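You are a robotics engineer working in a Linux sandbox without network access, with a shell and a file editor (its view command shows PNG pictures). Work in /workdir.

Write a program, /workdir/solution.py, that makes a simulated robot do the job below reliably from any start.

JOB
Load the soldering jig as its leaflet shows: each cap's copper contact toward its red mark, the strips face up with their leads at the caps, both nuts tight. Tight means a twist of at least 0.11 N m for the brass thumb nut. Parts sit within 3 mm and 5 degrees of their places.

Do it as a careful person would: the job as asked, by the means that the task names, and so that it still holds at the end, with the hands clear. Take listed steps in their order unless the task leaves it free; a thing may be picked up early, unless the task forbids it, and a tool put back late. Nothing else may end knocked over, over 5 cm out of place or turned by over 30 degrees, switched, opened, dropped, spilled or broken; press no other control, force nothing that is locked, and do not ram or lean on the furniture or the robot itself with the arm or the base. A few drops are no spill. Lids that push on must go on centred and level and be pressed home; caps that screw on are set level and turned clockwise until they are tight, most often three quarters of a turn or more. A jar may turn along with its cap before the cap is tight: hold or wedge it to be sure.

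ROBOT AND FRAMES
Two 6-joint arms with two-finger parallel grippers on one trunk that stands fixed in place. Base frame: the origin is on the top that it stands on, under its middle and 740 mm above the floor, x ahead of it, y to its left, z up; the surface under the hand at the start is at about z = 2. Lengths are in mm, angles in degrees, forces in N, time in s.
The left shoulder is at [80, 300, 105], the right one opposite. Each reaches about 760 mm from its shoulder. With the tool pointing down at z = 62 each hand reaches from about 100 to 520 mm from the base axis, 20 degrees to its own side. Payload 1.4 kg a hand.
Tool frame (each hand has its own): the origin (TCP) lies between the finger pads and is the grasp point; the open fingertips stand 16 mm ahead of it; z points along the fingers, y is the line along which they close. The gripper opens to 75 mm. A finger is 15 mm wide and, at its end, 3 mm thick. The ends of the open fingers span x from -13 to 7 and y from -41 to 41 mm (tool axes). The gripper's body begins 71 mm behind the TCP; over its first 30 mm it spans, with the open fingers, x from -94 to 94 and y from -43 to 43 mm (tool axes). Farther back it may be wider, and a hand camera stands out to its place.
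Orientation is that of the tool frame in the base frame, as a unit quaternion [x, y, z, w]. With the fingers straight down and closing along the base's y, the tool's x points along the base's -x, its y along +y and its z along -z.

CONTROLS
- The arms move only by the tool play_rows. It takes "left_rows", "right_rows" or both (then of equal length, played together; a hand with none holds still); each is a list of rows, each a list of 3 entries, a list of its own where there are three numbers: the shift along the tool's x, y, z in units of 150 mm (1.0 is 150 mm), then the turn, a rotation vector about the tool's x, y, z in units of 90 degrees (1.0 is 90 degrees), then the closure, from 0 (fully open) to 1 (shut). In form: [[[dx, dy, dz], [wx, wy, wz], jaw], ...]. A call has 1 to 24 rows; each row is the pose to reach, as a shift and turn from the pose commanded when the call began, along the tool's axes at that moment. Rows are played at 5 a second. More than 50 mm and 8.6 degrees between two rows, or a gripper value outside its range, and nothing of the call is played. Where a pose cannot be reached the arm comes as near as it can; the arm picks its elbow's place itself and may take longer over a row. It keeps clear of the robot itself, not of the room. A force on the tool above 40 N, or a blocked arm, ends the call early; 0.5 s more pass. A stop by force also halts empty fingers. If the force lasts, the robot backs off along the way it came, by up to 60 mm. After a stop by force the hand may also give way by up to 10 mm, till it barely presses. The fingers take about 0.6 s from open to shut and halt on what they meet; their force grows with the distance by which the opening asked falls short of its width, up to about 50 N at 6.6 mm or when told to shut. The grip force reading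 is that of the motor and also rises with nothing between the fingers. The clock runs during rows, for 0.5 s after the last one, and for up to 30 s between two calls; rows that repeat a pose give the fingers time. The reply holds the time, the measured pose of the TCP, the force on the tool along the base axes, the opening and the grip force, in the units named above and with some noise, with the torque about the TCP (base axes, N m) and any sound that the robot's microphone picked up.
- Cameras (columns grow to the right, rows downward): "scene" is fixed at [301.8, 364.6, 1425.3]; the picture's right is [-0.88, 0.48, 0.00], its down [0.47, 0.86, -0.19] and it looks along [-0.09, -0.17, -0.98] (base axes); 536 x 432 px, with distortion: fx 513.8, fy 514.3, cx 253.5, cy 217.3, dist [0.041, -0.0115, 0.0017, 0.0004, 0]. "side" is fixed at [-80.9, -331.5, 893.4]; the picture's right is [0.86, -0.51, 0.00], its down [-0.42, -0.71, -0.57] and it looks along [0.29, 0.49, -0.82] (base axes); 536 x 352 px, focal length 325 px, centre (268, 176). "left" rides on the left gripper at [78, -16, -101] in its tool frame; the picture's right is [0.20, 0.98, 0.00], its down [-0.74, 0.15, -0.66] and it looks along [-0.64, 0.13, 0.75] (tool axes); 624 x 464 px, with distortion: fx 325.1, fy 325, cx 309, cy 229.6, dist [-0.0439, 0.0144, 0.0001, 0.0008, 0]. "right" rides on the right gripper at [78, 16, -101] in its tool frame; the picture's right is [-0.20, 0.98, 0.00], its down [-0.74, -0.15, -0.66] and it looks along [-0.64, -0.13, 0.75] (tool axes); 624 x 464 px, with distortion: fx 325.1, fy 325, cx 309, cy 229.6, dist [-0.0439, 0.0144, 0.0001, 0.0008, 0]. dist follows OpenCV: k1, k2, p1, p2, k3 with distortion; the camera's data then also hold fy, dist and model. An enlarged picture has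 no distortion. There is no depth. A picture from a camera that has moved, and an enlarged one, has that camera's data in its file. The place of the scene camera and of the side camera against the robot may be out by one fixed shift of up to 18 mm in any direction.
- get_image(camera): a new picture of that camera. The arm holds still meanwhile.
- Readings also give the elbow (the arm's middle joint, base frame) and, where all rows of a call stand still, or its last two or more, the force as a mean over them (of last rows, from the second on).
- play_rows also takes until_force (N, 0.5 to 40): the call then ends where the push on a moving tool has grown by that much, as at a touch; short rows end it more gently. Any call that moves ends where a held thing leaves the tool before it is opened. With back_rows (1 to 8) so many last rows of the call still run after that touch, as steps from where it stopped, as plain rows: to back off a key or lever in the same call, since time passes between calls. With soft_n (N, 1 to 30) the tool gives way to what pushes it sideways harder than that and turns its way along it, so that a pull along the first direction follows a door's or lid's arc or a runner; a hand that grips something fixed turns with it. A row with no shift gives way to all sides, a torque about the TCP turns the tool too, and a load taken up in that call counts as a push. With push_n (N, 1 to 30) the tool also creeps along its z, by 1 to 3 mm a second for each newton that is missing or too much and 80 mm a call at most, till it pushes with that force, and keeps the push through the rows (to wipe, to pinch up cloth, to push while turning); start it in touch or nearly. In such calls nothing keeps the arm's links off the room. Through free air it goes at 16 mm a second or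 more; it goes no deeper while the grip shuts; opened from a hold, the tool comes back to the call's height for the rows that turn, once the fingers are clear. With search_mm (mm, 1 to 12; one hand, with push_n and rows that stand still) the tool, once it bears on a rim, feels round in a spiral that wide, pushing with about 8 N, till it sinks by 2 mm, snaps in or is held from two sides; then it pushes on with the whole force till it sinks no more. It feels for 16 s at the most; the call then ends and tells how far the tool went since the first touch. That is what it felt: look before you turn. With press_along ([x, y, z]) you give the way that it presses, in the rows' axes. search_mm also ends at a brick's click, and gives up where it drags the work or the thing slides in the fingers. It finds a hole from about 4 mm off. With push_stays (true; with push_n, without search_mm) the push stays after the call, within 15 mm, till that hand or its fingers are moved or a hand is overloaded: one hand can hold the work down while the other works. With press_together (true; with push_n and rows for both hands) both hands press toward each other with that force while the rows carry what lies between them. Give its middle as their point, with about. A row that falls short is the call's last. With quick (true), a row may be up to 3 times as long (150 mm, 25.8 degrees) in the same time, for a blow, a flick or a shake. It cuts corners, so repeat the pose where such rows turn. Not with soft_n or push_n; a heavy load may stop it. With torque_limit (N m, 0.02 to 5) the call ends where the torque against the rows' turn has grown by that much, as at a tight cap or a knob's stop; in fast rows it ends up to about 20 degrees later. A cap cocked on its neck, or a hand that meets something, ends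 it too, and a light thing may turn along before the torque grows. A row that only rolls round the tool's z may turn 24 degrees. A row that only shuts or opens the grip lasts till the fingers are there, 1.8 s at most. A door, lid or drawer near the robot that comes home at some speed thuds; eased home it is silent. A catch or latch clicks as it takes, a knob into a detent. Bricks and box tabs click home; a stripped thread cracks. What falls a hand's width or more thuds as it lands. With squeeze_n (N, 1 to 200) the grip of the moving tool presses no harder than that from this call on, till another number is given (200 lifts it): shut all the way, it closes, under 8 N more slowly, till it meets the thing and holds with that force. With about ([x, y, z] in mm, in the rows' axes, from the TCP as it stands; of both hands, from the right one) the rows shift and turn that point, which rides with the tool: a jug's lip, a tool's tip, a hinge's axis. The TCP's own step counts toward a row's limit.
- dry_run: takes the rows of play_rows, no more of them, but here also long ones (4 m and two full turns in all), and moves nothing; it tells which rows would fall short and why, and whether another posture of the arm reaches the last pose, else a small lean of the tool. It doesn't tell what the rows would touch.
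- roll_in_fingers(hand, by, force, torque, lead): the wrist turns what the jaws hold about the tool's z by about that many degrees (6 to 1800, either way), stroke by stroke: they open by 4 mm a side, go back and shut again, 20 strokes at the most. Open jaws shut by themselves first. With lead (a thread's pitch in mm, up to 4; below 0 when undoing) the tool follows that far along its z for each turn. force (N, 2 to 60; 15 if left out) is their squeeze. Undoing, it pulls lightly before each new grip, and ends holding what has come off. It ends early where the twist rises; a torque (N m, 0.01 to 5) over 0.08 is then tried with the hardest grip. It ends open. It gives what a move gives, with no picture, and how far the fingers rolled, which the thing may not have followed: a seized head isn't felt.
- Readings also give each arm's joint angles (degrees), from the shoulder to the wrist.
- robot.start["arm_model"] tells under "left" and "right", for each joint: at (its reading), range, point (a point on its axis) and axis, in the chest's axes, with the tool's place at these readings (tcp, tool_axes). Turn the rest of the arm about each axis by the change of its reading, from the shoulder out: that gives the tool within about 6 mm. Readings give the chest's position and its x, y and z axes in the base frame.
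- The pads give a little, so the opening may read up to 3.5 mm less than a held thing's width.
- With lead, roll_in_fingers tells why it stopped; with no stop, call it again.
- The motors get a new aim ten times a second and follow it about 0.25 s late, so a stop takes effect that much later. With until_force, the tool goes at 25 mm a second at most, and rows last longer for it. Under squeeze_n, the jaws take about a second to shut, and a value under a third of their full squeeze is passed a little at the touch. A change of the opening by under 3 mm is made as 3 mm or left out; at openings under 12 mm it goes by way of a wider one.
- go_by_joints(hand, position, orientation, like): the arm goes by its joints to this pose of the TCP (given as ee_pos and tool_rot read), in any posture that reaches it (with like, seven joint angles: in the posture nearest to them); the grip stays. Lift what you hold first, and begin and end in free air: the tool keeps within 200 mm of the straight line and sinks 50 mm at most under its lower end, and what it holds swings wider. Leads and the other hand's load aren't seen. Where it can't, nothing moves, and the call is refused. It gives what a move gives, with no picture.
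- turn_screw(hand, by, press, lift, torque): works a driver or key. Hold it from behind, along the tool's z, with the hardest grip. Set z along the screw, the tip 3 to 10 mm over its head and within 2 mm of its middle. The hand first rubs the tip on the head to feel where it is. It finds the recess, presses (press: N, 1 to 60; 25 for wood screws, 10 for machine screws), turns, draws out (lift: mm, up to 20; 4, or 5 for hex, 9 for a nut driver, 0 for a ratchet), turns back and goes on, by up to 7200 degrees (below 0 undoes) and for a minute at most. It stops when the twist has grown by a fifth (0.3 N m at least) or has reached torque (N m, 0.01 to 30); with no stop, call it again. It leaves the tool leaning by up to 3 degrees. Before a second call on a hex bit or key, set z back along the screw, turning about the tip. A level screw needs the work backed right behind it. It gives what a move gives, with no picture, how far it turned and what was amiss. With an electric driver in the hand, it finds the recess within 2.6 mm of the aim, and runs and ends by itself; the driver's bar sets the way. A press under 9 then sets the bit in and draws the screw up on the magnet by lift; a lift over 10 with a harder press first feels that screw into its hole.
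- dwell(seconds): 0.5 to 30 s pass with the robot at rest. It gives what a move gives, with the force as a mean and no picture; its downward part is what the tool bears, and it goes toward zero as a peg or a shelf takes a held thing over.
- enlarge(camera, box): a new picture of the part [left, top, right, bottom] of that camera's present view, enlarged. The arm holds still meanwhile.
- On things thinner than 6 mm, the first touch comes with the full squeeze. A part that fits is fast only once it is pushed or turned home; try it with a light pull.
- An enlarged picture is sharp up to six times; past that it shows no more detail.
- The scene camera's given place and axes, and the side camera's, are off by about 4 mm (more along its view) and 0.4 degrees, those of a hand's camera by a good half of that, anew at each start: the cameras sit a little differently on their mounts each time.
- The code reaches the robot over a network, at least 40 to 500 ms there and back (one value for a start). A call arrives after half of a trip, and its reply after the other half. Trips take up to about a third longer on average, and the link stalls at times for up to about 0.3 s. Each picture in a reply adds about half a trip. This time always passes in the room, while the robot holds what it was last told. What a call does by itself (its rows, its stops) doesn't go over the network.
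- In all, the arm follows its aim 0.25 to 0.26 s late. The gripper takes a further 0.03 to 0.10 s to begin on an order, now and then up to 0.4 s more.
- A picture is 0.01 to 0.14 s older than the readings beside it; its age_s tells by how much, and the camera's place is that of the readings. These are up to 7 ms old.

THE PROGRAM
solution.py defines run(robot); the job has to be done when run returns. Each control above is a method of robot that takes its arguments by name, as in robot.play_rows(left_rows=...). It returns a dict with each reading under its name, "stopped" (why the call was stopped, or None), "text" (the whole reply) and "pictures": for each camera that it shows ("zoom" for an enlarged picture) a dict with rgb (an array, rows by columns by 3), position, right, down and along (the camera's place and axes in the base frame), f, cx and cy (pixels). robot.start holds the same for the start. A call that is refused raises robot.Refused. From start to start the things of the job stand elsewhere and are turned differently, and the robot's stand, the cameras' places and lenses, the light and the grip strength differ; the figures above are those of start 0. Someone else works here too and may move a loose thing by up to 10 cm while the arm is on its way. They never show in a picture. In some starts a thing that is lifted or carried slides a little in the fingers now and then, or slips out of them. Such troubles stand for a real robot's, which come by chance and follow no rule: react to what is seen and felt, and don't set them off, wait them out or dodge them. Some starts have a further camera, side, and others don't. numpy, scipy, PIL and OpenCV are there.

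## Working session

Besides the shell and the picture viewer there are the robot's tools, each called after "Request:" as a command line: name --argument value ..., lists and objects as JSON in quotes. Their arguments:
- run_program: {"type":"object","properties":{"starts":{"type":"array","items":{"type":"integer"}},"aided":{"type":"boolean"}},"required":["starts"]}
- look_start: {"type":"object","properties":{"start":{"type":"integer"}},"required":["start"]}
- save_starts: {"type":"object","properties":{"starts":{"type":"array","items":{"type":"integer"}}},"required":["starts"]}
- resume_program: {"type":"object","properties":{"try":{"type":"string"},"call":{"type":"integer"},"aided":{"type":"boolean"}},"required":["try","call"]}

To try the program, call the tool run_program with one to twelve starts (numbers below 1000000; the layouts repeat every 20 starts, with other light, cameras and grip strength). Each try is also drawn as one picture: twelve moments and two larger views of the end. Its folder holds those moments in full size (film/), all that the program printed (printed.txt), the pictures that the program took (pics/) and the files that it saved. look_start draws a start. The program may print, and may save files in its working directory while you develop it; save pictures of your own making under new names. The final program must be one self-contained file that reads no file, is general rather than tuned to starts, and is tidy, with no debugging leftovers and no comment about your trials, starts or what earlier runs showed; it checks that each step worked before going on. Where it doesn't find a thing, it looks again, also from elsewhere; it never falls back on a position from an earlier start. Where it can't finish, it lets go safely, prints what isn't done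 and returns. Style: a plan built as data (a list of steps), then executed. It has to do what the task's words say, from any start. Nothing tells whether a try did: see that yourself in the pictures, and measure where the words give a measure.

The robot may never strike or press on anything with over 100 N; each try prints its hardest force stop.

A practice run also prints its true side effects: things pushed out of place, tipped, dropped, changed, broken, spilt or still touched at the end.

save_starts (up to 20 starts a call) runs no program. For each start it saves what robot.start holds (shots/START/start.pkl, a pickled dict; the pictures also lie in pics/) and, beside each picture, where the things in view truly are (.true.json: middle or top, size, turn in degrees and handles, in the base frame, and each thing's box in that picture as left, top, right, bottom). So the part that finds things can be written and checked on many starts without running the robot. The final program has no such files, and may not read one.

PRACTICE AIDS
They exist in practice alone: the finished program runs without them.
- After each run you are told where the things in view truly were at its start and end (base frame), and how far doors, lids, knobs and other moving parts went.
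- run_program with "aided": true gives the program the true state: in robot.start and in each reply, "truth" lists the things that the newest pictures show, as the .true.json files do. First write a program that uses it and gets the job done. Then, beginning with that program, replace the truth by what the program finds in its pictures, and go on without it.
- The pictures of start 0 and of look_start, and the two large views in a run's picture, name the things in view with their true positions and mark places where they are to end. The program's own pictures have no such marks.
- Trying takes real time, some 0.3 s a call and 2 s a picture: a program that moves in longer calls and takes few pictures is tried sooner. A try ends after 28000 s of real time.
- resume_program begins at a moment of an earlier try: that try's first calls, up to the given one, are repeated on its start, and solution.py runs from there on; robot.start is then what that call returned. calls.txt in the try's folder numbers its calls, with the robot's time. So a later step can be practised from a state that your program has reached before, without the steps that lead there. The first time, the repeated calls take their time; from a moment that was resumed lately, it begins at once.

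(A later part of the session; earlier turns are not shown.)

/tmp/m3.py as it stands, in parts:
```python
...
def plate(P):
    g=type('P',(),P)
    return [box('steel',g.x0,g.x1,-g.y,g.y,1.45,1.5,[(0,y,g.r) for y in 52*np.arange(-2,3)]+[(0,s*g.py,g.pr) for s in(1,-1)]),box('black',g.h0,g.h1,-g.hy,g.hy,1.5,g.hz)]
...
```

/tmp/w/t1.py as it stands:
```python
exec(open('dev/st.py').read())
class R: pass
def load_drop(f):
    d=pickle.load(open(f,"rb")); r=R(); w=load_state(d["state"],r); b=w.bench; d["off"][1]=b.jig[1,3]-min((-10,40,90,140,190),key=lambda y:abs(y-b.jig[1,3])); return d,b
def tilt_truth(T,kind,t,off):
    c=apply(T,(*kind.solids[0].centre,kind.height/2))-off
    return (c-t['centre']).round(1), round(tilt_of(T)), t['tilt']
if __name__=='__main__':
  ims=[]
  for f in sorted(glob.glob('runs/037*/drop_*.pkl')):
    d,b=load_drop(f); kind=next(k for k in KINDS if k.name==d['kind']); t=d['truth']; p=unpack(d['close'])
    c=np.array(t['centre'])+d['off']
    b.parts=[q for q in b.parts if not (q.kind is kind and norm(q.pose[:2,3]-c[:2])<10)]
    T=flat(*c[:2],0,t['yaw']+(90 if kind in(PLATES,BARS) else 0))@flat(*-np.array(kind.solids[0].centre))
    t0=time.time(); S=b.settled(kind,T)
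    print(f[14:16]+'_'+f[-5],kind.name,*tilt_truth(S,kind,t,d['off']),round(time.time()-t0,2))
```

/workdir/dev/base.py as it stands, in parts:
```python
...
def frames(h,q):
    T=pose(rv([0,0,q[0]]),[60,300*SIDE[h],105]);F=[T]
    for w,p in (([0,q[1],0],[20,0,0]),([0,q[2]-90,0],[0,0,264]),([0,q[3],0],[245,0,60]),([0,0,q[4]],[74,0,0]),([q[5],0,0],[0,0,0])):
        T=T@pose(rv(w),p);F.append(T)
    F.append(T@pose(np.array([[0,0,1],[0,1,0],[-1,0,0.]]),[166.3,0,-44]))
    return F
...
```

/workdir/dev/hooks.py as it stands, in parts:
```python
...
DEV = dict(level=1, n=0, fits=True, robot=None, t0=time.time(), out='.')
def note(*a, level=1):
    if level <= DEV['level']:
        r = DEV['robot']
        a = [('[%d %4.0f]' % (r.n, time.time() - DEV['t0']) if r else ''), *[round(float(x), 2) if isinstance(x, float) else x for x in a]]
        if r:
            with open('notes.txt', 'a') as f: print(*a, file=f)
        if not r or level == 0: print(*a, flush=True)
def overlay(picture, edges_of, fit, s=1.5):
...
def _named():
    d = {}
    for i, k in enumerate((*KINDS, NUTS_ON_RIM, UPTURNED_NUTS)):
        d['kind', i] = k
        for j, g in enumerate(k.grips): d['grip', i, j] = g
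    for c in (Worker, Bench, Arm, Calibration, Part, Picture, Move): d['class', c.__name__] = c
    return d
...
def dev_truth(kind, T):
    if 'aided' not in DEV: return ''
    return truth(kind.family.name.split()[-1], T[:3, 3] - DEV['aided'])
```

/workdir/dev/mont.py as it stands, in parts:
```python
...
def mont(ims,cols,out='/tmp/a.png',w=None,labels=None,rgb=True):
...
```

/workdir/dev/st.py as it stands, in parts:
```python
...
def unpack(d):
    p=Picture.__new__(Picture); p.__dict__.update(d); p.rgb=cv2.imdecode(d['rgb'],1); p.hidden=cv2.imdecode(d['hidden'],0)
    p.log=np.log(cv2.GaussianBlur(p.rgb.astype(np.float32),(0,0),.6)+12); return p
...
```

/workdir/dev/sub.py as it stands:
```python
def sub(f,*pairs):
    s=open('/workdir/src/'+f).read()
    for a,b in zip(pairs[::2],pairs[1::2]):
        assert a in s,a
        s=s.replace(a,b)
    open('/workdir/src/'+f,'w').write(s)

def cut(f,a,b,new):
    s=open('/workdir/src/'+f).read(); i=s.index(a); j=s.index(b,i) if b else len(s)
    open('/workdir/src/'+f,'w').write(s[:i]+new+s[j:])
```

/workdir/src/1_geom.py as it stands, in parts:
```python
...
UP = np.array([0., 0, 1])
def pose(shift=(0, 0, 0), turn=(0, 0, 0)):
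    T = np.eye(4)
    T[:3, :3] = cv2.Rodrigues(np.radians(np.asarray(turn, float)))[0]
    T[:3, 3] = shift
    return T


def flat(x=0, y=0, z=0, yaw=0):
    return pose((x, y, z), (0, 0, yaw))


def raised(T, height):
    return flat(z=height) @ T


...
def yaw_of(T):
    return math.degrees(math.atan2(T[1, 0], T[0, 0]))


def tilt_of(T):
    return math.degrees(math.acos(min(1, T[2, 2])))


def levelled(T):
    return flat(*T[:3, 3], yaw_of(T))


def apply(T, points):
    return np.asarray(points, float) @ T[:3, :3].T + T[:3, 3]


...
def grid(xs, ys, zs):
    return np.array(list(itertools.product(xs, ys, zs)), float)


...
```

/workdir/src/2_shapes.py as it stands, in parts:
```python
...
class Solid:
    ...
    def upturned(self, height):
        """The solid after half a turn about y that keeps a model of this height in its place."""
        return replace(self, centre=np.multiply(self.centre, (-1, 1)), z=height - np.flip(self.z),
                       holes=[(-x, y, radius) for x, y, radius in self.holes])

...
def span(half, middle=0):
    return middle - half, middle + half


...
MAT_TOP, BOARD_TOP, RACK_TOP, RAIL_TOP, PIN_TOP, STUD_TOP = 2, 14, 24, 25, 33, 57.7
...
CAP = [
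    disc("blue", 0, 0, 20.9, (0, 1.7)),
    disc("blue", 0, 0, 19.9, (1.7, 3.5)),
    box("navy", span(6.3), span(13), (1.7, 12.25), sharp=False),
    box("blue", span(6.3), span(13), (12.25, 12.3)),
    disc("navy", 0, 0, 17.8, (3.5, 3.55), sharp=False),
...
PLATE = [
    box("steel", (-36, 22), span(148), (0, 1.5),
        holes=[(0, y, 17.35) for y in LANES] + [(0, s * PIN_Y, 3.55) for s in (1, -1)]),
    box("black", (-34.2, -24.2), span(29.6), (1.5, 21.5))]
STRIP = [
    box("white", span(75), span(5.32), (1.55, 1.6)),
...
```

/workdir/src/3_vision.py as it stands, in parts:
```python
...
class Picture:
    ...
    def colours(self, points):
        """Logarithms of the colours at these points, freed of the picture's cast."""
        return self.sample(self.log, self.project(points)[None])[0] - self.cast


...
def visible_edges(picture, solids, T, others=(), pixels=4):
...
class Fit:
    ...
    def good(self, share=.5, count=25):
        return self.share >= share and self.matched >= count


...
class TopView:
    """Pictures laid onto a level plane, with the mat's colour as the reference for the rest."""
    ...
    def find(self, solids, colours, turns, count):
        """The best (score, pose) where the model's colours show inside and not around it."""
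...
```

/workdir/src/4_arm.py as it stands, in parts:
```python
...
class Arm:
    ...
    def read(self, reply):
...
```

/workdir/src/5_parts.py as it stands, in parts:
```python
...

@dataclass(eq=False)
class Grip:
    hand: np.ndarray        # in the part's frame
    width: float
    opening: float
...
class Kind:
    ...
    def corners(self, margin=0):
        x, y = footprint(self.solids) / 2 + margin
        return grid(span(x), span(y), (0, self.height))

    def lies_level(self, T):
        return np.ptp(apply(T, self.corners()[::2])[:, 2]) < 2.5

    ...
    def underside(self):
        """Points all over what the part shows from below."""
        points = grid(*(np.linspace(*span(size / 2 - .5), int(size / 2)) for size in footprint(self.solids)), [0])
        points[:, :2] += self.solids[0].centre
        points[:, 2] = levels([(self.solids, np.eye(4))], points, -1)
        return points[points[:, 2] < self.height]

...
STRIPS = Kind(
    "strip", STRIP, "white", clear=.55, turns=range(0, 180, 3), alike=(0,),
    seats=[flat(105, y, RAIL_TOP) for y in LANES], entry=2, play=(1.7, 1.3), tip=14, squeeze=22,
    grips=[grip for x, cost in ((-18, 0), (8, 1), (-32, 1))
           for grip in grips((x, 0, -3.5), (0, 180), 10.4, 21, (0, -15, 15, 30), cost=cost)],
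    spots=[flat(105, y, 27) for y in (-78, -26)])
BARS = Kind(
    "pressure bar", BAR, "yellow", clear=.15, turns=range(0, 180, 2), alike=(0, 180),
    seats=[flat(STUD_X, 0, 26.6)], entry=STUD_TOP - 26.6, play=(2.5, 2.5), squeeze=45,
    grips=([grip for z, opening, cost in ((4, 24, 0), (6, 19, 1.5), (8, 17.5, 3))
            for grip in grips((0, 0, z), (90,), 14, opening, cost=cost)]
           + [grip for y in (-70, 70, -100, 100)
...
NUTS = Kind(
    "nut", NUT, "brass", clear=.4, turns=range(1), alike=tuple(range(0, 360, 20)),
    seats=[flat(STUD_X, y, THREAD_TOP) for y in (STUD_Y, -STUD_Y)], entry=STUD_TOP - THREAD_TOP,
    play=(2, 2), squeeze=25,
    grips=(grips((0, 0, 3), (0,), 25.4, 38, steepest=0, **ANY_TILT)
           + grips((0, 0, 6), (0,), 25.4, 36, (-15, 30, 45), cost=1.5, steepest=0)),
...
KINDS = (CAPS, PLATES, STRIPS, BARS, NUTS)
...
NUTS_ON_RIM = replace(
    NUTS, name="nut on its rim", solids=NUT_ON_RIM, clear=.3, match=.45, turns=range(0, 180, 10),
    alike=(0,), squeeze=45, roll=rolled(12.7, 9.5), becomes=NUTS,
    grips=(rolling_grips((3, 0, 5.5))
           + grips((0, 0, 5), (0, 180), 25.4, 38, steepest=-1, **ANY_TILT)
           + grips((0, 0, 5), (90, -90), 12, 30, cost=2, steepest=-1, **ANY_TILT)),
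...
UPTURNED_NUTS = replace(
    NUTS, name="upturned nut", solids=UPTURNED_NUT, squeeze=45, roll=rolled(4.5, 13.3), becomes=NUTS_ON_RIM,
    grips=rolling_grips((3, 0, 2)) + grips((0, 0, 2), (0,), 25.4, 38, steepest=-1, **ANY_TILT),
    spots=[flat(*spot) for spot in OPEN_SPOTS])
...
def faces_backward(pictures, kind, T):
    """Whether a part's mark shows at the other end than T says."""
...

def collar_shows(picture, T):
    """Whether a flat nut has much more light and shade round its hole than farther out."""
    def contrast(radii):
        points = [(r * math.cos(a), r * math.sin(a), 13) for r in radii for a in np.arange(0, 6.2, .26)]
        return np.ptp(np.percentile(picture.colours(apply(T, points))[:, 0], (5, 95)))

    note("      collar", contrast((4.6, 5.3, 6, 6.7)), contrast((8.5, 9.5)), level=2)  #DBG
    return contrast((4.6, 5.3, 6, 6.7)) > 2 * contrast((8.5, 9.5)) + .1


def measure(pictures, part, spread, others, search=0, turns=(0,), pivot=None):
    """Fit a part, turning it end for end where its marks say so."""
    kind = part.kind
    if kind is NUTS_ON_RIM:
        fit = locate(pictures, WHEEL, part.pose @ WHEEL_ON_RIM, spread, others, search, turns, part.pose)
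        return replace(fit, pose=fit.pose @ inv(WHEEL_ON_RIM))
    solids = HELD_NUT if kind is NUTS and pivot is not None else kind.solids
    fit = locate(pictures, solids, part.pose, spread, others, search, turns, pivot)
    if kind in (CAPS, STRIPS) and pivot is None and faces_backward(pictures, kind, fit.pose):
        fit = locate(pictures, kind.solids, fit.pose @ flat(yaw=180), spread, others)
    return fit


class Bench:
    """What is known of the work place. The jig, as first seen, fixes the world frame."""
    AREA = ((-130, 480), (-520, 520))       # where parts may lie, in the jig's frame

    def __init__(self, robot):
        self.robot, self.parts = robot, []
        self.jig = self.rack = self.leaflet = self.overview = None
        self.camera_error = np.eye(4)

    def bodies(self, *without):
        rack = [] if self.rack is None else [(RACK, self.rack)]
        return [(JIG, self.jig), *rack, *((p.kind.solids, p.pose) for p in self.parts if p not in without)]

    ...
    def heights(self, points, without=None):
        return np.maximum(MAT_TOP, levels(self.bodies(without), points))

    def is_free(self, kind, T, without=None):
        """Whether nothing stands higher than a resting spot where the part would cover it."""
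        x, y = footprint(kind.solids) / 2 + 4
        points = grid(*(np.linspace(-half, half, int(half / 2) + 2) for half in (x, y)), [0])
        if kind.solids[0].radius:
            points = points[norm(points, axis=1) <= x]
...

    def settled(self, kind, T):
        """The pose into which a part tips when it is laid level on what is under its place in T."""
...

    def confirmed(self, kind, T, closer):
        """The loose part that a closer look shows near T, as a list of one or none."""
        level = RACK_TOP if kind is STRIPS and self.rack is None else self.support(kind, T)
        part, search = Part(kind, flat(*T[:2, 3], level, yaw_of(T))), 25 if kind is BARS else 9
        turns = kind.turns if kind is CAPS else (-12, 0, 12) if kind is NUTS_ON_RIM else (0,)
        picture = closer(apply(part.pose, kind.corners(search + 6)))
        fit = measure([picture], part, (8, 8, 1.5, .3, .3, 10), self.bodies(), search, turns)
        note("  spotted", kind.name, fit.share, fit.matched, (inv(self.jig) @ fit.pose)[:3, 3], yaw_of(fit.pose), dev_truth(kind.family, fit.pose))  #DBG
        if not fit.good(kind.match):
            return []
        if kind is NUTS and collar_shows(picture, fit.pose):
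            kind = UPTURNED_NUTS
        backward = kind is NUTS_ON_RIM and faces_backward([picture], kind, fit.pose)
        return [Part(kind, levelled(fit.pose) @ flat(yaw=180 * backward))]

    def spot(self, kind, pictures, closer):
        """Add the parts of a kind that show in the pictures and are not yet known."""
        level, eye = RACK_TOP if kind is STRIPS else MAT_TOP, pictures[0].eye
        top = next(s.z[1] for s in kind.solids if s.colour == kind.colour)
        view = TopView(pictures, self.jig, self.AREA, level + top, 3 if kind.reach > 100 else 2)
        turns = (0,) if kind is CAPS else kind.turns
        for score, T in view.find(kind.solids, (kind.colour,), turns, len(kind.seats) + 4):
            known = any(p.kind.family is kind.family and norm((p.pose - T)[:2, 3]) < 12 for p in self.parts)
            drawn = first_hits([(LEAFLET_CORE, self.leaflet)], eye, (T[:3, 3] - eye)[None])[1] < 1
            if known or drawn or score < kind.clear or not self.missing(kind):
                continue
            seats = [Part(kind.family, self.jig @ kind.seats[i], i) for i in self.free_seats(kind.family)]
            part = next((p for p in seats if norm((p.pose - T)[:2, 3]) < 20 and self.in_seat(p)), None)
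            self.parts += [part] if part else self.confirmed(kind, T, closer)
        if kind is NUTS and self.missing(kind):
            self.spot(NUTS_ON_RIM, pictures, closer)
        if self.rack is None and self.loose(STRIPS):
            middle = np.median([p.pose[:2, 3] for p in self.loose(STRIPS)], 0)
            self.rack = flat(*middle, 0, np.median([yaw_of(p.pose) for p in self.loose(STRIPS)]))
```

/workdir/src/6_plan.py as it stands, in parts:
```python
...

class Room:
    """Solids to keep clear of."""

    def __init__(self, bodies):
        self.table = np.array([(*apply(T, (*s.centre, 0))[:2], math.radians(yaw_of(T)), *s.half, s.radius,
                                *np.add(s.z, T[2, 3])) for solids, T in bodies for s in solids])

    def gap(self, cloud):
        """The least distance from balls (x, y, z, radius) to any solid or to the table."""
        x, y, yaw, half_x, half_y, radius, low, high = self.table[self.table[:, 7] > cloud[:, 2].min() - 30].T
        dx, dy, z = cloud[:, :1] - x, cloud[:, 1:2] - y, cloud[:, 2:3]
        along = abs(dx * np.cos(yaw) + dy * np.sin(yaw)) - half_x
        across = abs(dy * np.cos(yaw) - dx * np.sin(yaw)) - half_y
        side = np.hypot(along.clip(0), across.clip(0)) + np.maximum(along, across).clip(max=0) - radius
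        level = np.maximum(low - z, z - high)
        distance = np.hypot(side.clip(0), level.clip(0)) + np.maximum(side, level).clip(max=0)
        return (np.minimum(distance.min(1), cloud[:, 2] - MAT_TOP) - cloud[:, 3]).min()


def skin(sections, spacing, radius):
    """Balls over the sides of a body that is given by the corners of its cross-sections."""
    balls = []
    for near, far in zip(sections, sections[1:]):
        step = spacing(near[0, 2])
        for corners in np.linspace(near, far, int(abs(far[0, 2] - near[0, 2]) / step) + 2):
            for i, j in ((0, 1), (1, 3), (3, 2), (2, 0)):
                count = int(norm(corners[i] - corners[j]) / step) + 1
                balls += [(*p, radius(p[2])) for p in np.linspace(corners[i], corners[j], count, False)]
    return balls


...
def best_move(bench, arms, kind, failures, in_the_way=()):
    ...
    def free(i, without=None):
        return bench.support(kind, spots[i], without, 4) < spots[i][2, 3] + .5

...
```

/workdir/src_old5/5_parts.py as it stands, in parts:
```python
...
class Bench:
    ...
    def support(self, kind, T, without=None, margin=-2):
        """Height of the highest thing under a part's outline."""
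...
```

View /tmp/a.png

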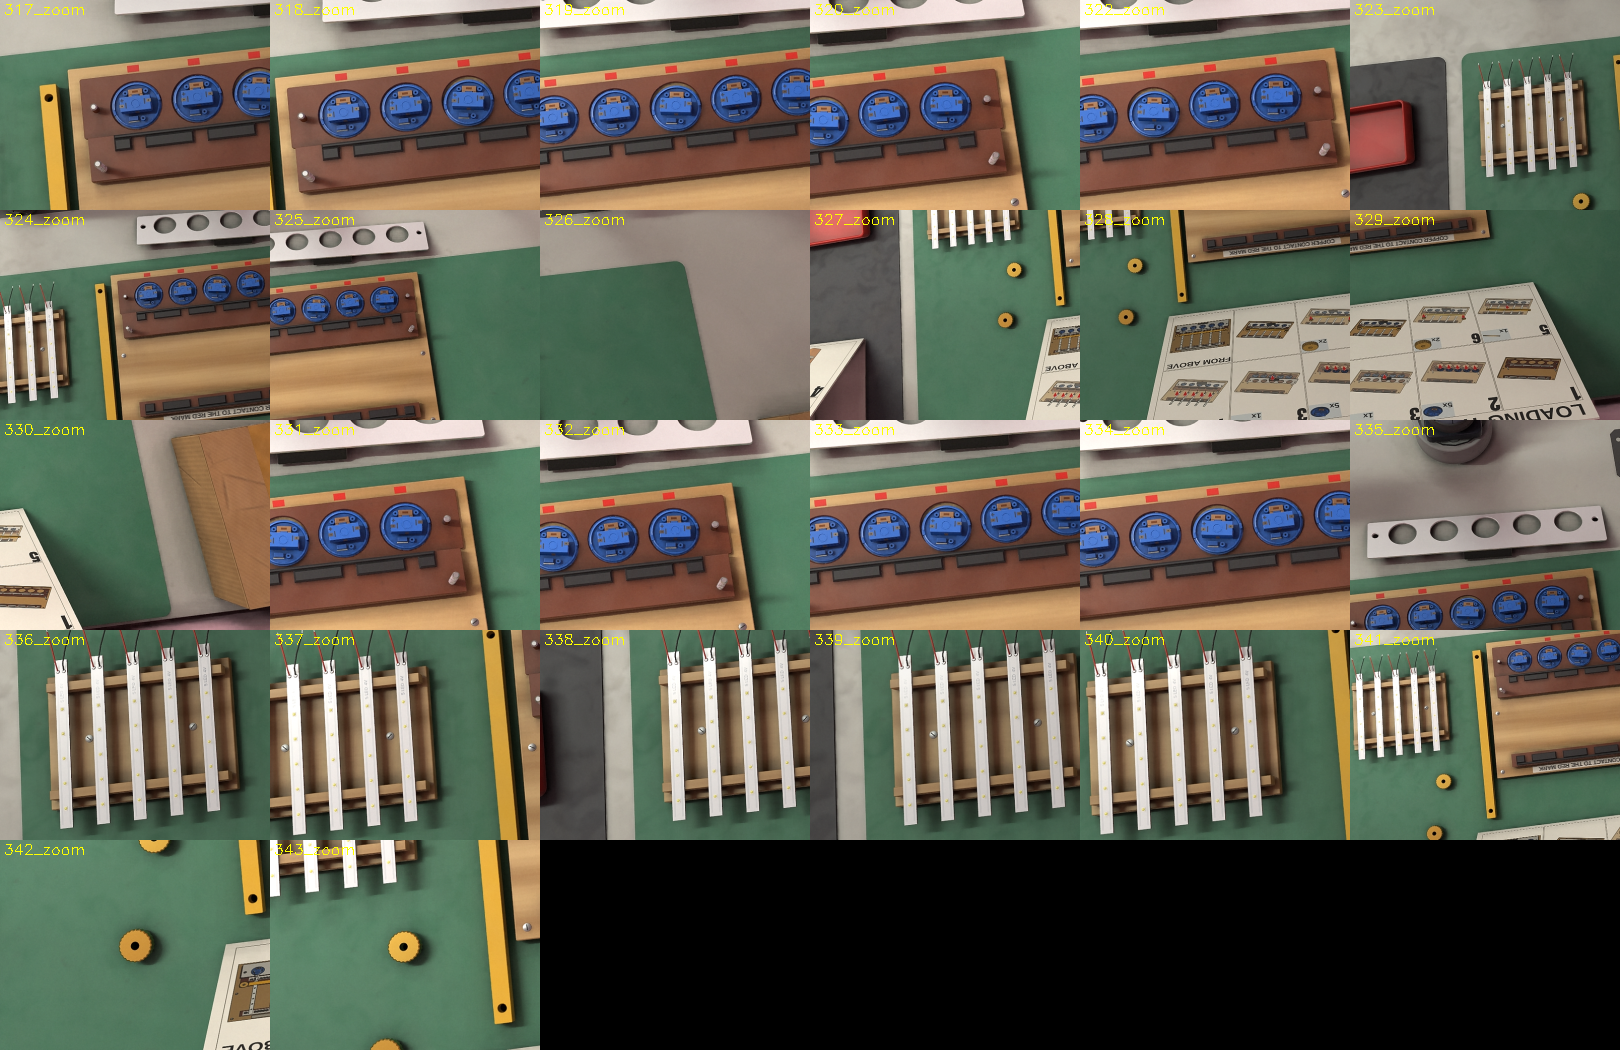

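```bash
cd /workdir && cp -r src src_old6 && cat > /tmp/w/e1.py <<'E'
exec(open('dev/sub.py').read())
cut('6_plan.py','class Room:','def skin(','''class Room:
    """Solids to keep clear of."""

    def __init__(self, bodies):
        solids = [(s, T @ flat(*s.centre, np.mean(s.z))) for solids, T in bodies for s in solids]
        self.frames = np.array([T for _, T in solids])
        self.halves = np.array([(*s.half, np.ptp(s.z) / 2) for s, _ in solids])
        self.radii = np.array([s.radius for s, _ in solids])
        extents = self.halves + np.outer(self.radii, (1, 1, 0))
        self.tops = self.frames[:, 2, 3] + (abs(self.frames[:, 2, :3]) * extents).sum(1)

    def gap(self, cloud):
        """The least distance from balls (x, y, z, radius) to any solid or to the table."""
        near = self.tops > cloud[:, 2].min() - 30
        rows = inv(self.frames[near])[:, :3].transpose(1, 2, 0)
        along, across, level = abs(cloud[:, :3] @ rows[:, :3] + rows[:, 3:]) - self.halves[near].T[:, None]
        side = np.hypot(along.clip(0), across.clip(0)) + np.maximum(along, across).clip(max=0) - self.radii[near]
        distance = np.hypot(side.clip(0), level.clip(0)) + np.maximum(side, level).clip(max=0)
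        return (np.minimum(distance.min(1), cloud[:, 2] - MAT_TOP) - cloud[:, 3]).min()


''')
sub('6_plan.py','return bench.support(kind, spots[i], without, 4) < spots[i][2, 3] + .5','return bench.is_free(kind, spots[i], without)')
sub('2_shapes.py','''STRIP = [''','''UPTURNED_CAP = [s.upturned(12.3) for s in CAP[:3]]
UPTURNED_PLATE = [s.upturned(21.5) for s in PLATE]
STRIP = [''')
sub('5_parts.py','''        return points[points[:, 2] < self.height]''','''        return points[points[:, 2] < self.height] - points[:, 2].min() * UP''',
'''

@dataclass(eq=False)
class Part:''','''
# An upturned cap or plate is passed to the other hand, which takes it from the opposite side.
UPTURNED_CAPS = replace(
    CAPS, name="upturned cap", solids=UPTURNED_CAP, turns=range(1), alike=NUTS.alike, becomes=CAPS,
    grips=grips((0, 0, 5), (0,), 41.8, 56, (0, -15, 15), steepest=15))
UPTURNED_PLATES = replace(
    PLATES, name="upturned keeper plate", solids=UPTURNED_PLATE, becomes=PLATES,
    grips=[grip for y in span(26) for grip in grips((0, y, 15), (0, 180), 18, 37, (0, -15, 15), steepest=15)])
UPTURNED = {kind.family: kind for kind in (UPTURNED_CAPS, UPTURNED_PLATES, UPTURNED_NUTS)}


@dataclass(eq=False)
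class Part:''')
cut('5_parts.py','def collar_shows','def measure(','''def upside_down(picture, kind, T):
    """Whether a part shows its underside: a nut's collar, or the plain back of a cap or plate."""
    def contrast(points, cut):
        points = np.c_[points, np.full(len(points), kind.solids[kind.family is NUTS].z[1])]
        return np.ptp(np.percentile(picture.colours(apply(T, points)).mean(1), (cut, 100 - cut)))

    def rings(*radii):
        return [(r * math.cos(a), r * math.sin(a)) for r in radii for a in np.arange(0, 6.2, .26)]

    if kind.family is NUTS:
        note("      collar", contrast(rings(4.6, 5.3, 6, 6.7), 5), contrast(rings(8.5, 9.5), 5), level=2)  #DBG
        return contrast(rings(4.6, 5.3, 6, 6.7), 5) > 2 * contrast(rings(8.5, 9.5), 5) + .1
    if kind.family is CAPS:
        note("      plain", contrast(rings(8, 11, 14, 17), 10), level=2)  #DBG
        return contrast(rings(8, 11, 14, 17), 10) < .4
    if kind.family is PLATES: note("      plain", contrast(grid([kind.solids[1].centre[0]], range(-60, 61, 3), [0])[:, :2], 15), level=2)  #DBG
    return kind.family is PLATES and contrast([(kind.solids[1].centre[0], y) for y in range(-60, 61, 3)], 15) < .5


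''')
cut('5_parts.py','    def confirmed(','    def spot(','''    def resting(self, picture, kind, T, search):
        """Fit a loose part near T, trying the ways in which it could rest there."""
        def tried(start, search):
            level = kind.lies_level(start)
            fit = measure([picture], Part(kind, start), LEVEL_SPREAD if level else LEANING_SPREAD,
                          self.bodies(), search, turns)
            note("        tried", kind.name, (inv(self.jig) @ start)[:3, 3], tilt_of(start), "->", (inv(self.jig) @ fit.pose)[:3, 3], tilt_of(fit.pose), fit.share, fit.matched, level=3)  #DBG
            return replace(fit, pose=levelled(fit.pose)) if level else fit

        turns = kind.turns if kind is CAPS else (-12, 0, 12) if kind is NUTS_ON_RIM else (0,)
        if kind is STRIPS and self.rack is None:
            return tried(flat(*T[:2, 3], RACK_TOP, yaw_of(T)), search)
        best = tried(self.settled(kind, T), search)
        if best.good(.7) and kind.lies_level(best.pose) and kind.lies_level(self.settled(kind, best.pose)):
            return best
        for shift in ((0, 0), (7, 0), (-7, 0), (0, 7), (0, -7)):
            start = self.settled(kind, flat(*shift) @ best.pose)
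            best = max(best, tried(flat(*np.negative(shift)) @ start, 6), key=Fit.score)
        top = self.heights(apply(best.pose, kind.underside)).max()
        return max(tried(flat(*best.pose[:2, 3], top, yaw_of(best.pose)), 6), best, key=Fit.score)

    def confirmed(self, kind, T, closer):
        """The loose part that a closer look shows near T, as a list of one or none."""
        search = 25 if kind is BARS else 14
        picture = closer(apply(self.settled(kind, T), kind.corners(search + 6)))
        for way_up in [kind, UPTURNED[kind]] if kind in UPTURNED else [kind]:
            fit = self.resting(picture, way_up, T, search)
            note("  spotted", way_up.name, fit.share, fit.matched, (inv(self.jig) @ fit.pose)[:3, 3], yaw_of(fit.pose), tilt_of(fit.pose), dev_truth(kind.family, fit.pose))  #DBG
            if kind is NUTS_ON_RIM and fit.good(kind.match):
                return [Part(kind, fit.pose @ flat(yaw=180 * faces_backward([picture], kind, fit.pose)))]
            if fit.good(kind.match) and upside_down(picture, way_up, fit.pose) == bool(way_up.becomes):
                return [Part(way_up, fit.pose)]
        return []

''')
sub('5_parts.py','class Bench:','''LEVEL_SPREAD = (10, 10, 1.5, .4, .4, 10)    # of a loose part about the pose expected
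LEANING_SPREAD = (10, 10, 3, 5, 5, 10)


class Bench:''')
E
python3 /tmp/w/e1.py && sed -i 's/(\*KINDS, NUTS_ON_RIM, UPTURNED_NUTS)/(*KINDS, NUTS_ON_RIM, UPTURNED_NUTS, UPTURNED_CAPS, UPTURNED_PLATES)/' dev/hooks.py
cat > /tmp/w/t2.py <<'E'
exec(open('/tmp/w/t1.py').read().split("if __name__")[0])
DEV['level']=int(sys.argv[1]); ims=[]
for f in sorted(glob.glob('runs/037*/drop_*.pkl')):
    tag=f[14:16]+'_'+f[-5]
    d,b=load_drop(f); kind=next(k for k in KINDS if k.name==d['kind']); t=d['truth']; p=unpack(d['close'])
    if len(sys.argv)>2 and tag not in sys.argv[2:] and kind.name.split()[-1] not in sys.argv[2:]: continue
    c=np.array(t['centre'])+d['off']
    b.parts=[q for q in b.parts if not (q.kind is kind and norm(q.pose[:2,3]-c[:2])<10)]
    tiles=[unpack(x) for x in d['tiles']]
    top = next(s.z[1] for s in kind.solids if s.colour == kind.colour)
    view = TopView(tiles, b.jig, b.AREA, MAT_TOP + top, 3 if kind.reach > 100 else 2)
    found=view.find(kind.solids,(kind.colour,),(0,) if kind is CAPS else kind.turns,len(kind.seats)+4)
    sc,T=min(found,key=lambda s:norm(s[1][:2,3]-c[:2]))
    t0=time.time(); r=b.confirmed(kind,T,lambda pts:p)
    print(tag,kind.name,'score %.2f'%sc,(T[:2,3]-c[:2]).round(), [(q.kind.name,*tilt_truth(q.pose,q.kind,t,d['off'])) for q in r] or ('NONE',t['tilt']),round(time.time()-t0,1))
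    if r: 
        q=r[0]; ims.append(overlay(p,lambda p,T:visible_edges(p,q.kind.solids,T,b.bodies()),Fit(q.pose),1))
    else: ims.append(p.rgb)
    cv2.putText(ims[-1],tag,(5,50),0,1.2,(255,255,0),2)
mont(ims,7 if len(ims)>12 else 4,w=228 if len(ims)>12 else 400)
E
OPENBLAS_NUM_THREADS=1 python3 /tmp/w/t2.py 0
```

```text
40_0 cap score 0.37 [-0. -1.] [('cap', array([-0. , -0.3,  0.6]), 0, 0)] 0.6
40_1 cap score 0.28 [ 3. -3.] [('cap', array([ 0.7, -0.1, -0.8]), 0, 2)] 0.6
40_2 cap score 0.30 [ 6. -1.] [('cap', array([ 0.8, -0.2, -0.5]), 20, 22)] 2.7
40_3 cap score 0.24 [ 7. -4.] [('cap', array([ 0.1, -0.3,  0.8]), 0, 0)] 0.6
40_5 nut score 0.36 [ -4. -63.] ('NONE', 90) 0.7
40_6 nut score 0.42 [-193.  -37.] ('NONE', 90) 0.5
40_7 pressure bar score 0.53 [ 4. -2.] [('pressure bar', array([ 1.8, -0.1,  0.1]), 0, 0)] 0.3
40_8 keeper plate score 0.49 [15. -5.] [('keeper plate', array([0.6, 0. , 1.3]), 11, 14)] 1.4
41_0 cap score 0.19 [-3. -2.] [('cap', array([ 1.5, -0. ,  0. ]), 26, 25)] 3.4
41_1 cap score 0.30 [-1.  3.] ('NONE', 28) 3.2
41_2 cap score 0.21 [-1. -2.] [('cap', array([ 1. , -0. , -0.2]), 4, 6)] 2.7
41_5 nut score 0.39 [ 1. -0.] [('upturned nut', array([ 0.5, -0.6,  0.5]), 0, 174)] 0.2
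43_0 cap score 0.35 [-0.  0.] [('cap', array([ 0.2, -0.2,  0.2]), 0, 0)] 0.5
43_1 cap score 0.38 [1. 1.] [('cap', array([ 0.5, -0.1,  0.2]), 0, 6)] 3.6
43_2 cap score 0.34 [6. 8.] [('cap', array([ 0.2, -0. ,  0.8]), 20, 19)] 3.2
43_3 cap score 0.38 [5. 5.] [('cap', array([ 0.5,  0. , -0.5]), 7, 6)] 3.3
43_5 nut score 0.53 [-0.  0.] [('nut', array([-0.9, -0.2,  1.5]), 0, 11)] 0.1
43_6 nut score 0.30 [ 1. -0.] [('upturned nut', array([ 0.6, -0.8, -0.4]), 0, 180)] 0.5
44_0 cap score 0.41 [ 1. -1.] [('cap', array([-1.6, -0.8,  4.9]), 7, 6)] 2.9
44_1 cap score 0.24 [7. 0.] ('NONE', 103) 3.3
44_2 cap score 0.24 [11. -3.] [('cap', array([ 1.7, -0.6, -1.8]), 18, 19)] 3.0
44_3 cap score 0.44 [10.  1.] [('cap', array([-0.7, -0.4,  1. ]), 18, 18)] 3.1
44_4 cap score 0.29 [6. 1.] [('cap', array([0.1, 0.4, 0. ]), 0, 0)] 0.7
44_6 nut score 0.51 [ 6. -0.] [('nut', array([ 0.1,  0.1, -0.5]), 0, 0)] 0.1
44_7 pressure bar score 0.67 [5. 1.] [('pressure bar', array([0.6, 1.2, 0.2]), 0, 0)] 0.3
47_0 cap score 0.14 [ 4. -2.] [('cap', array([ 0.1,  0.2, -0.1]), 23, 23)] 3.5
47_1 cap score 0.31 [-0. -6.] [('cap', array([0.2, 0.3, 0.3]), 0, 0)] 2.9
47_2 cap score 0.16 [ -2. -12.] [('cap', array([ 0. , -0.7, -1. ]), 0, 0)] 3.7
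47_3 cap score 0.17 [-1. -5.] [('cap', array([ 0.1,  0. , -0.3]), 0, 0)] 0.6
47_4 cap score 0.29 [-2. -9.] [('cap', array([ 0. , -0.3, -0.9]), 8, 8)] 3.6
47_5 nut score 0.24 [ 197. -262.] ('NONE', 90) 0.6
47_6 nut score 0.61 [0. 1.] [('upturned nut', array([-0.3,  0.3, -0.5]), 0, 180)] 0.5
47_7 pressure bar score 0.39 [ 0. -4.] ('NONE', 0) 0.9
50_0 cap score 0.35 [ 1. -0.] [('cap', array([-0.5,  0.3,  0.3]), 0, 0)] 0.7
50_1 cap score 0.26 [1. 1.] [('cap', array([-1. ,  0.6,  0.6]), 0, 0)] 0.6
50_8 keeper plate score 0.34 [13. -3.] [('keeper plate', array([ 4.8, -1.3, -3.8]), 0, 17)] 0.6
```

```bash
cd /workdir && OPENBLAS_NUM_THREADS=1 python3 /tmp/w/t2.py 3 41_1 47_7 50_8 44_0 40_8 44_1| grep -v votes
```

```text
         tried keeper plate [-31.02  46.97  28.84] 7.2 -> [-36.47  50.76  28.76] 11.49 0.96 325
         tried keeper plate [-36.38  50.76  28.99] 7.44 -> [-36.48  50.77  28.82] 11.57 0.96 325
         tried keeper plate [-36.4   50.72  28.25] 7.25 -> [-36.46  50.75  28.71] 11.48 0.96 325
         tried keeper plate [-36.46  50.85  29.58] 11.53 -> [-36.49  50.79  28.88] 11.7 0.96 325
         tried keeper plate [-36.38  50.76  28.  ] 7.29 -> [-36.44  50.74  28.63] 11.6 0.96 325
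         tried keeper plate [-36.38  50.76  29.79] 7.29 -> [-36.51  50.79  28.96] 11.56 0.96 325
         tried keeper plate [-36.47  50.76  32.  ] 0.0 -> [-37.56  50.57  32.44] 0.18 0.78 266
   spotted keeper plate 0.96 325 [-36.47  50.76  28.76] 2.44 11.49 
       plain 1.18
40_8 keeper plate score 0.49 [15. -5.] [('keeper plate', array([0.6, 0. , 1.3]), 11, 14)] 1.6
         tried cap [126.   170.    19.37] 15.25 -> [127.66 168.26  18.92] 12.4 0.51 85
         tried cap [127.66 168.26  19.07] 14.38 -> [127.93 168.29  19.19] 13.67 0.52 87
         tried cap [127.93 168.29  19.07] 14.38 -> [128.06 168.27  19.69] 11.63 0.51 85
         tried cap [127.93 168.29  19.07] 14.38 -> [128.06 168.27  19.69] 11.63 0.51 85
         tried cap [127.93 168.29  20.1 ] 17.18 -> [127.65 168.13  20.06] 17.78 0.51 86
         tried cap [127.93 168.29  14.  ] 0.0 -> [126.75 167.61  14.17] 0.05 0.42 70
         tried cap [127.93 168.29  24.13] 0.0 -> [127.46 165.99  24.12] 0.02 0.37 62
   spotted cap 0.52 87 [127.93 168.29  19.19] -6.99 13.67 
         tried upturned cap [126.   170.31  14.56] 2.62 -> [129.9  168.25  14.46] 2.63 0.27 21
         tried upturned cap [129.9  168.16  13.87] 0.75 -> [127.8  167.04  13.94] 0.74 0.38 30
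         tried upturned cap [127.8  166.85  13.79] 1.63 -> [128.21 166.91  13.84] 1.62 0.38 30
         tried upturned cap [127.8  166.85  13.79] 1.63 -> [128.21 166.91  13.84] 1.62 0.38 30
         tried upturned cap [127.78 169.06  11.03] 17.13 -> [126.87 169.71  11.31] 17.57 0.26 20
         tried upturned cap [127.81 165.5   13.76] 13.0 -> [129.14 161.35  14.42] 20.55 0.58 45
         tried upturned cap [129.14 161.35  14.  ] 0.0 -> [126.73 166.84  14.  ] 0.01 0.4 31
   spotted upturned cap 0.58 45 [129.14 161.35  14.42] 2.31 20.55 
       plain 0.98
41_1 cap score 0.30 [-1.  3.] ('NONE', 28) 3.6
         tried cap [-62. -38.   2.] 0.0 -> [-63.04 -37.6    1.79] 0.02 0.65 115
         tried cap [-63.04 -37.6    2.  ] 0.0 -> [-63.01 -37.58   1.75] 0.02 0.64 114
         tried cap [-63.04 -37.6    8.35] 18.12 -> [-63.46 -37.49   6.74] 7.2 0.96 173
         tried cap [-63.46 -37.49   2.  ] 0.0 -> [-62.99 -37.66   1.78] 0.03 0.61 110
         tried cap [-63.46 -37.49   2.  ] 0.0 -> [-62.99 -37.66   1.78] 0.03 0.61 110
         tried cap [-63.46 -37.49   2.  ] 0.0 -> [-62.99 -37.66   1.78] 0.03 0.61 110
         tried cap [-63.46 -37.49   2.  ] 0.0 -> [-62.99 -37.66   1.78] 0.03 0.61 110
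   spotted cap 0.96 173 [-63.46 -37.49   6.74] 2.74 7.2 
       plain 0.61
44_0 cap score 0.41 [ 1. -1.] [('cap', array([-1.6, -0.8,  4.9]), 7, 6)] 3.1
         tried cap [ 86.   180.    15.32] 40.75 -> [ 75.84 188.3   20.78] 35.09 0.14 24
         tried cap [ 75.84 188.3   17.28] 50.73 -> [ 82.06 183.48  18.26] 49.91 0.11 19
         tried cap [ 75.84 188.3   22.29] 42.75 -> [ 83.21 183.38  18.38] 44.18 0.14 23
         tried cap [ 83.21 183.38  15.63] 42.63 -> [ 89.26 180.03  18.69] 43.41 0.18 31
         tried cap [ 89.26 180.03  21.7 ] 60.46 -> [ 86.89 178.92  20.15] 62.0 0.16 23
         tried cap [ 86.89 178.92  18.98] 13.92 -> [ 86.42 179.    18.76] 12.19 0.13 22
         tried cap [ 86.89 178.92  23.02] 0.0 -> [ 79.39 178.32  22.98] 0.0 0.12 21
   spotted cap 0.16 23 [ 86.89 178.92  20.15] 61.07 62.0 
         tried upturned cap [ 86.   184.36  18.23] 39.62 -> [ 76.74 178.25  13.13] 39.06 0.22 13
         tried upturned cap [ 78.3  175.01  10.35] 16.19 -> [ 78.29 173.63  10.13] 16.31 0.15 12
         tried upturned cap [ 76.73 175.74  10.36] 15.25 -> [ 76.67 174.66  10.16] 16.69 0.18 15
         tried upturned cap [ 77.39 173.     4.14] 9.68 -> [ 79.31 174.21   4.21] 9.14 0.21 15
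         tried upturned cap [ 78.41 176.92  18.43] 30.0 -> [ 76.3  175.76  17.31] 30.51 0.15 12
         tried upturned cap [ 76.72 171.45  11.26] 21.38 -> [ 77.29 172.27  11.02] 21.39 0.14 10
         tried upturned cap [ 76.74 178.25  14.  ] 0.0 -> [ 76.21 177.14  13.99] 0.0 0.07 6
   spotted upturned cap 0.22 13 [ 76.74 178.25  13.13] 0.15 39.06 
44_1 cap score 0.24 [7. 0.] ('NONE', 103) 3.7
         tried pressure bar [125. -22.  14.] 0.0 -> [126.18 -17.89  13.95] 0.02 0.48 90
         tried pressure bar [126.18 -17.89  14.  ] 0.0 -> [126.11 -17.89  14.  ] 0.02 0.52 96
         tried pressure bar [126.11 -17.89  14.  ] 0.0 -> [126.15 -17.87  14.01] 0.03 0.53 99
         tried pressure bar [126.15 -17.87  14.  ] 0.0 -> [126.11 -17.86  14.  ] 0.01 0.52 97
         tried pressure bar [126.15 -17.87  14.  ] 0.0 -> [126.11 -17.86  14.  ] 0.01 0.52 97
         tried pressure bar [126.15 -17.87  14.  ] 0.0 -> [126.11 -17.86  14.  ] 0.01 0.52 97
         tried pressure bar [126.15 -17.87  14.  ] 0.0 -> [126.11 -17.86  14.  ] 0.01 0.52 97
   spotted pressure bar 0.53 99 [126.15 -17.87  14.01] -0.29 0.0 
47_7 pressure bar score 0.39 [ 0. -4.] ('NONE', 0) 0.9
         tried keeper plate [-79.  17.   2.] 0.0 -> [-80.7   18.67   3.48] 0.28 0.83 285
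   spotted keeper plate 0.83 285 [-80.7   18.67   3.48] -1.77 0.0 
       plain 1.07
50_8 keeper plate score 0.34 [13. -3.] [('keeper plate', array([ 4.8, -1.3, -3.8]), 0, 17)] 0.5
```

View /tmp/a.png

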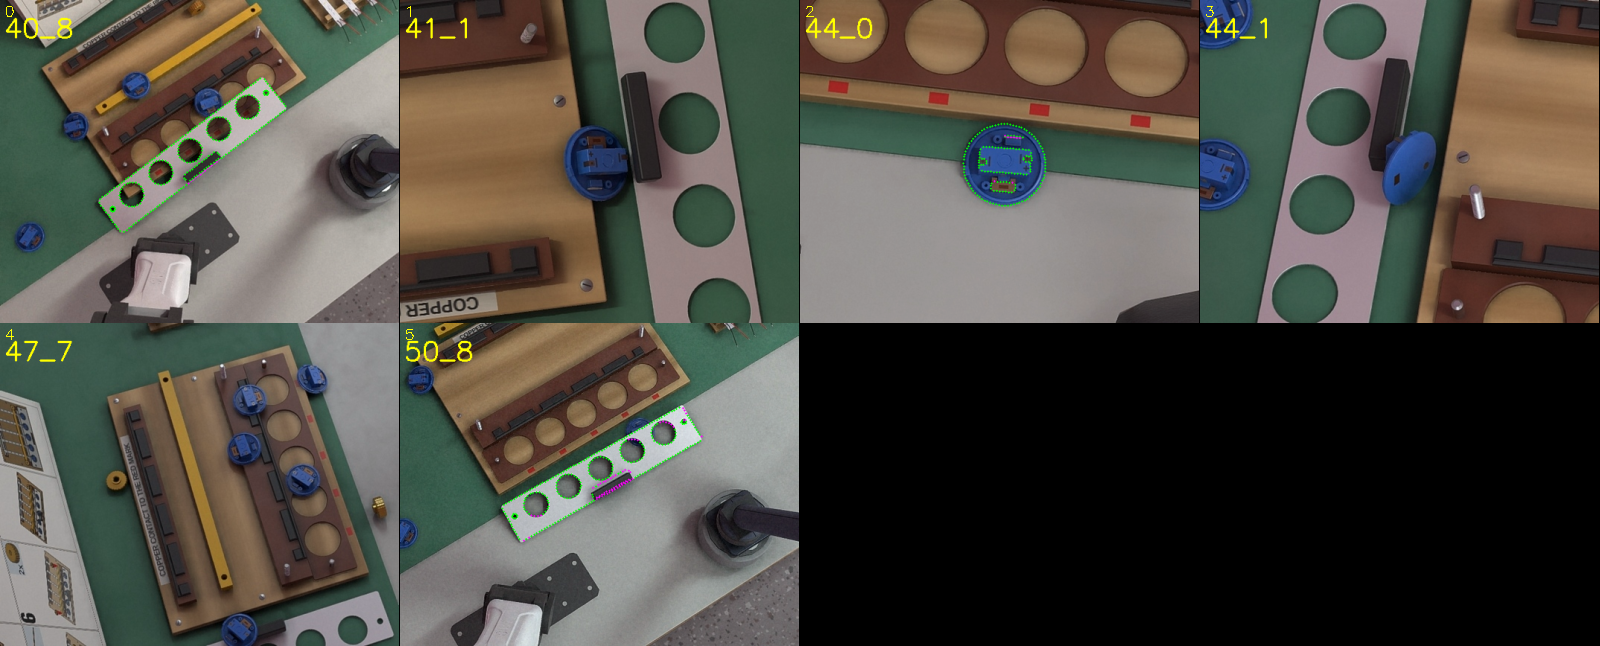

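```bash
cd /workdir && cat > /tmp/w/e2.py <<'E'
exec(open('dev/sub.py').read())
cut('5_parts.py','    def resting(','    def confirmed(','''    def lowered(self, kind, T):
        """The pose T, moved up or down until the part just touches what is under it."""
        points = apply(T, kind.underside)
        return raised(T, (self.heights(points) - points[:, 2]).max())

    def resting(self, picture, kind, T, search):
        """Fit a loose part near T, trying the ways in which it could rest there."""
        def tried(start, search=5, turns=(-8, 0, 8) if kind.reach < 50 else (0,)):
            level = kind.lies_level(start)
            fit = measure([picture], Part(kind, start), LEVEL_SPREAD if level else LEANING_SPREAD,
                          self.bodies(), search, turns)
            note("        tried", kind.name, (inv(self.jig) @ start)[:3, 3], tilt_of(start), "->", (inv(self.jig) @ fit.pose)[:3, 3], tilt_of(fit.pose), fit.share, fit.matched, level=3)  #DBG
            return replace(fit, pose=levelled(fit.pose)) if level else fit

        def merit(fit):
            return fit.share + .08 * kind.lies_level(fit.pose)

        if kind is STRIPS and self.rack is None:
            return tried(flat(*T[:2, 3], RACK_TOP, yaw_of(T)), search)
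        best = tried(self.settled(kind, T), search, kind.turns if kind is CAPS else (0,))
        best = tried(self.settled(kind, best.pose))
        for _ in range(3 if kind.family in (CAPS, PLATES) else 0):
            if merit(best) < .95:
                starts = [levelled(best.pose), *(best.pose @ pose(turn=turn) for turn in TILTS)]
                best = max(best, *(tried(self.lowered(kind, start)) for start in starts), key=merit)
        return best

''')
sub('5_parts.py','LEANING_SPREAD = (10, 10, 3, 5, 5, 10)\n','LEANING_SPREAD = (10, 10, 3, 5, 5, 10)\nTILTS = ((0, 0, 0), (14, 0, 0), (-14, 0, 0), (0, 14, 0), (0, -14, 0))\n',
 'AREA = ((-130, 480), (-520, 520))','AREA = ((-190, 480), (-520, 520))')
E
python3 /tmp/w/e2.py; OPENBLAS_NUM_THREADS=1 python3 /tmp/w/t2.py 0
```

```text
40_0 cap score 0.37 [-0. -1.] [('cap', array([-0.1, -0.3,  0.7]), 0, 0)] 0.8
40_1 cap score 0.28 [ 3. -3.] [('cap', array([ 0.7, -0. , -0.8]), 0, 2)] 2.3
40_2 cap score 0.30 [ 6. -1.] [('cap', array([ 0.8, -0.2, -0.6]), 20, 22)] 2.3
40_3 cap score 0.24 [ 7. -4.] [('cap', array([ 0.1, -0.1,  0.6]), 0, 0)] 1.2
40_5 nut score 0.36 [ -4. -63.] ('NONE', 90) 0.3
40_6 nut score 0.42 [-193.  -37.] ('NONE', 90) 0.2
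40_7 pressure bar score 0.53 [ 4. -2.] [('pressure bar', array([ 1.7, -0. ,  0.2]), 0, 0)] 0.4
40_8 keeper plate score 0.49 [15. -5.] [('keeper plate', array([0.6, 0. , 1.4]), 12, 14)] 0.6
41_0 cap score 0.19 [-3. -2.] [('cap', array([2. , 0.3, 1.4]), 27, 25)] 2.2
41_1 cap score 0.30 [-1.  3.] ('NONE', 28) 3.5
41_2 cap score 0.21 [-1. -2.] [('cap', array([1.8, 0.3, 4. ]), 5, 6)] 2.1
41_5 nut score 0.39 [ 1. -0.] [('upturned nut', array([ 0.5, -0.6,  0.5]), 0, 174)] 0.3
43_0 cap score 0.35 [-0.  0.] [('cap', array([ 0.2, -0.3,  0.2]), 0, 0)] 2.1
43_1 cap score 0.38 [1. 1.] [('cap', array([-0.2, -0.4,  4.4]), 7, 6)] 1.0
43_2 cap score 0.34 [6. 8.] [('cap', array([ 0.2, -0. ,  0.8]), 20, 19)] 2.1
43_3 cap score 0.38 [5. 5.] [('cap', array([-0.1, -0.5,  2.1]), 7, 6)] 1.0
43_5 nut score 0.53 [-0.  0.] [('nut', array([-0.9, -0.2,  1.5]), 0, 11)] 0.2
43_6 nut score 0.30 [ 1. -0.] [('upturned nut', array([ 0.6, -0.8, -0.4]), 0, 180)] 0.3
44_0 cap score 0.41 [ 1. -1.] [('cap', array([-1.3, -0.8,  3.8]), 7, 6)] 1.3
44_1 cap score 0.24 [7. 0.] ('NONE', 103) 3.4
44_2 cap score 0.24 [11. -3.] [('cap', array([ 1.3, -0.5, -0.7]), 18, 19)] 2.2
44_3 cap score 0.44 [10.  1.] [('cap', array([-1.8, -0.5,  3.8]), 19, 18)] 1.4
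44_4 cap score 0.29 [6. 1.] [('cap', array([0.1, 0.4, 0.1]), 0, 0)] 0.8
44_6 nut score 0.51 [ 6. -0.] [('nut', array([ 0.1,  0. , -0.5]), 0, 0)] 0.2
44_7 pressure bar score 0.67 [5. 1.] [('pressure bar', array([0.6, 1.1, 0.2]), 0, 0)] 0.3
47_0 cap score 0.14 [ 4. -2.] [('cap', array([0.1, 0.3, 0.3]), 22, 23)] 2.1
47_1 cap score 0.31 [-0. -6.] [('cap', array([0.2, 0.3, 0.3]), 0, 0)] 2.1
47_2 cap score 0.16 [ -2. -12.] [('cap', array([ 0.1, -0.1,  0. ]), 1, 0)] 2.2
47_3 cap score 0.17 [-1. -5.] [('cap', array([ 0. ,  0.1, -0.2]), 0, 0)] 2.1
47_4 cap score 0.29 [-2. -9.] [('cap', array([ 0. , -0.1, -0.5]), 8, 8)] 2.2
47_5 nut score 0.24 [ 197. -262.] ('NONE', 90) 0.2
47_6 nut score 0.61 [0. 1.] [('upturned nut', array([-0.3,  0.4, -0.5]), 0, 180)] 0.3
47_7 pressure bar score 0.39 [ 0. -4.] ('NONE', 0) 0.3
50_0 cap score 0.35 [ 1. -0.] [('cap', array([-0.5,  0.3,  0.4]), 0, 0)] 0.8
50_1 cap score 0.26 [1. 1.] [('cap', array([-1.1,  0.6,  0.6]), 0, 0)] 2.1
50_8 keeper plate score 0.34 [13. -3.] [('keeper plate', array([ 0.1, -0.2,  0.6]), 19, 17)] 1.0
```

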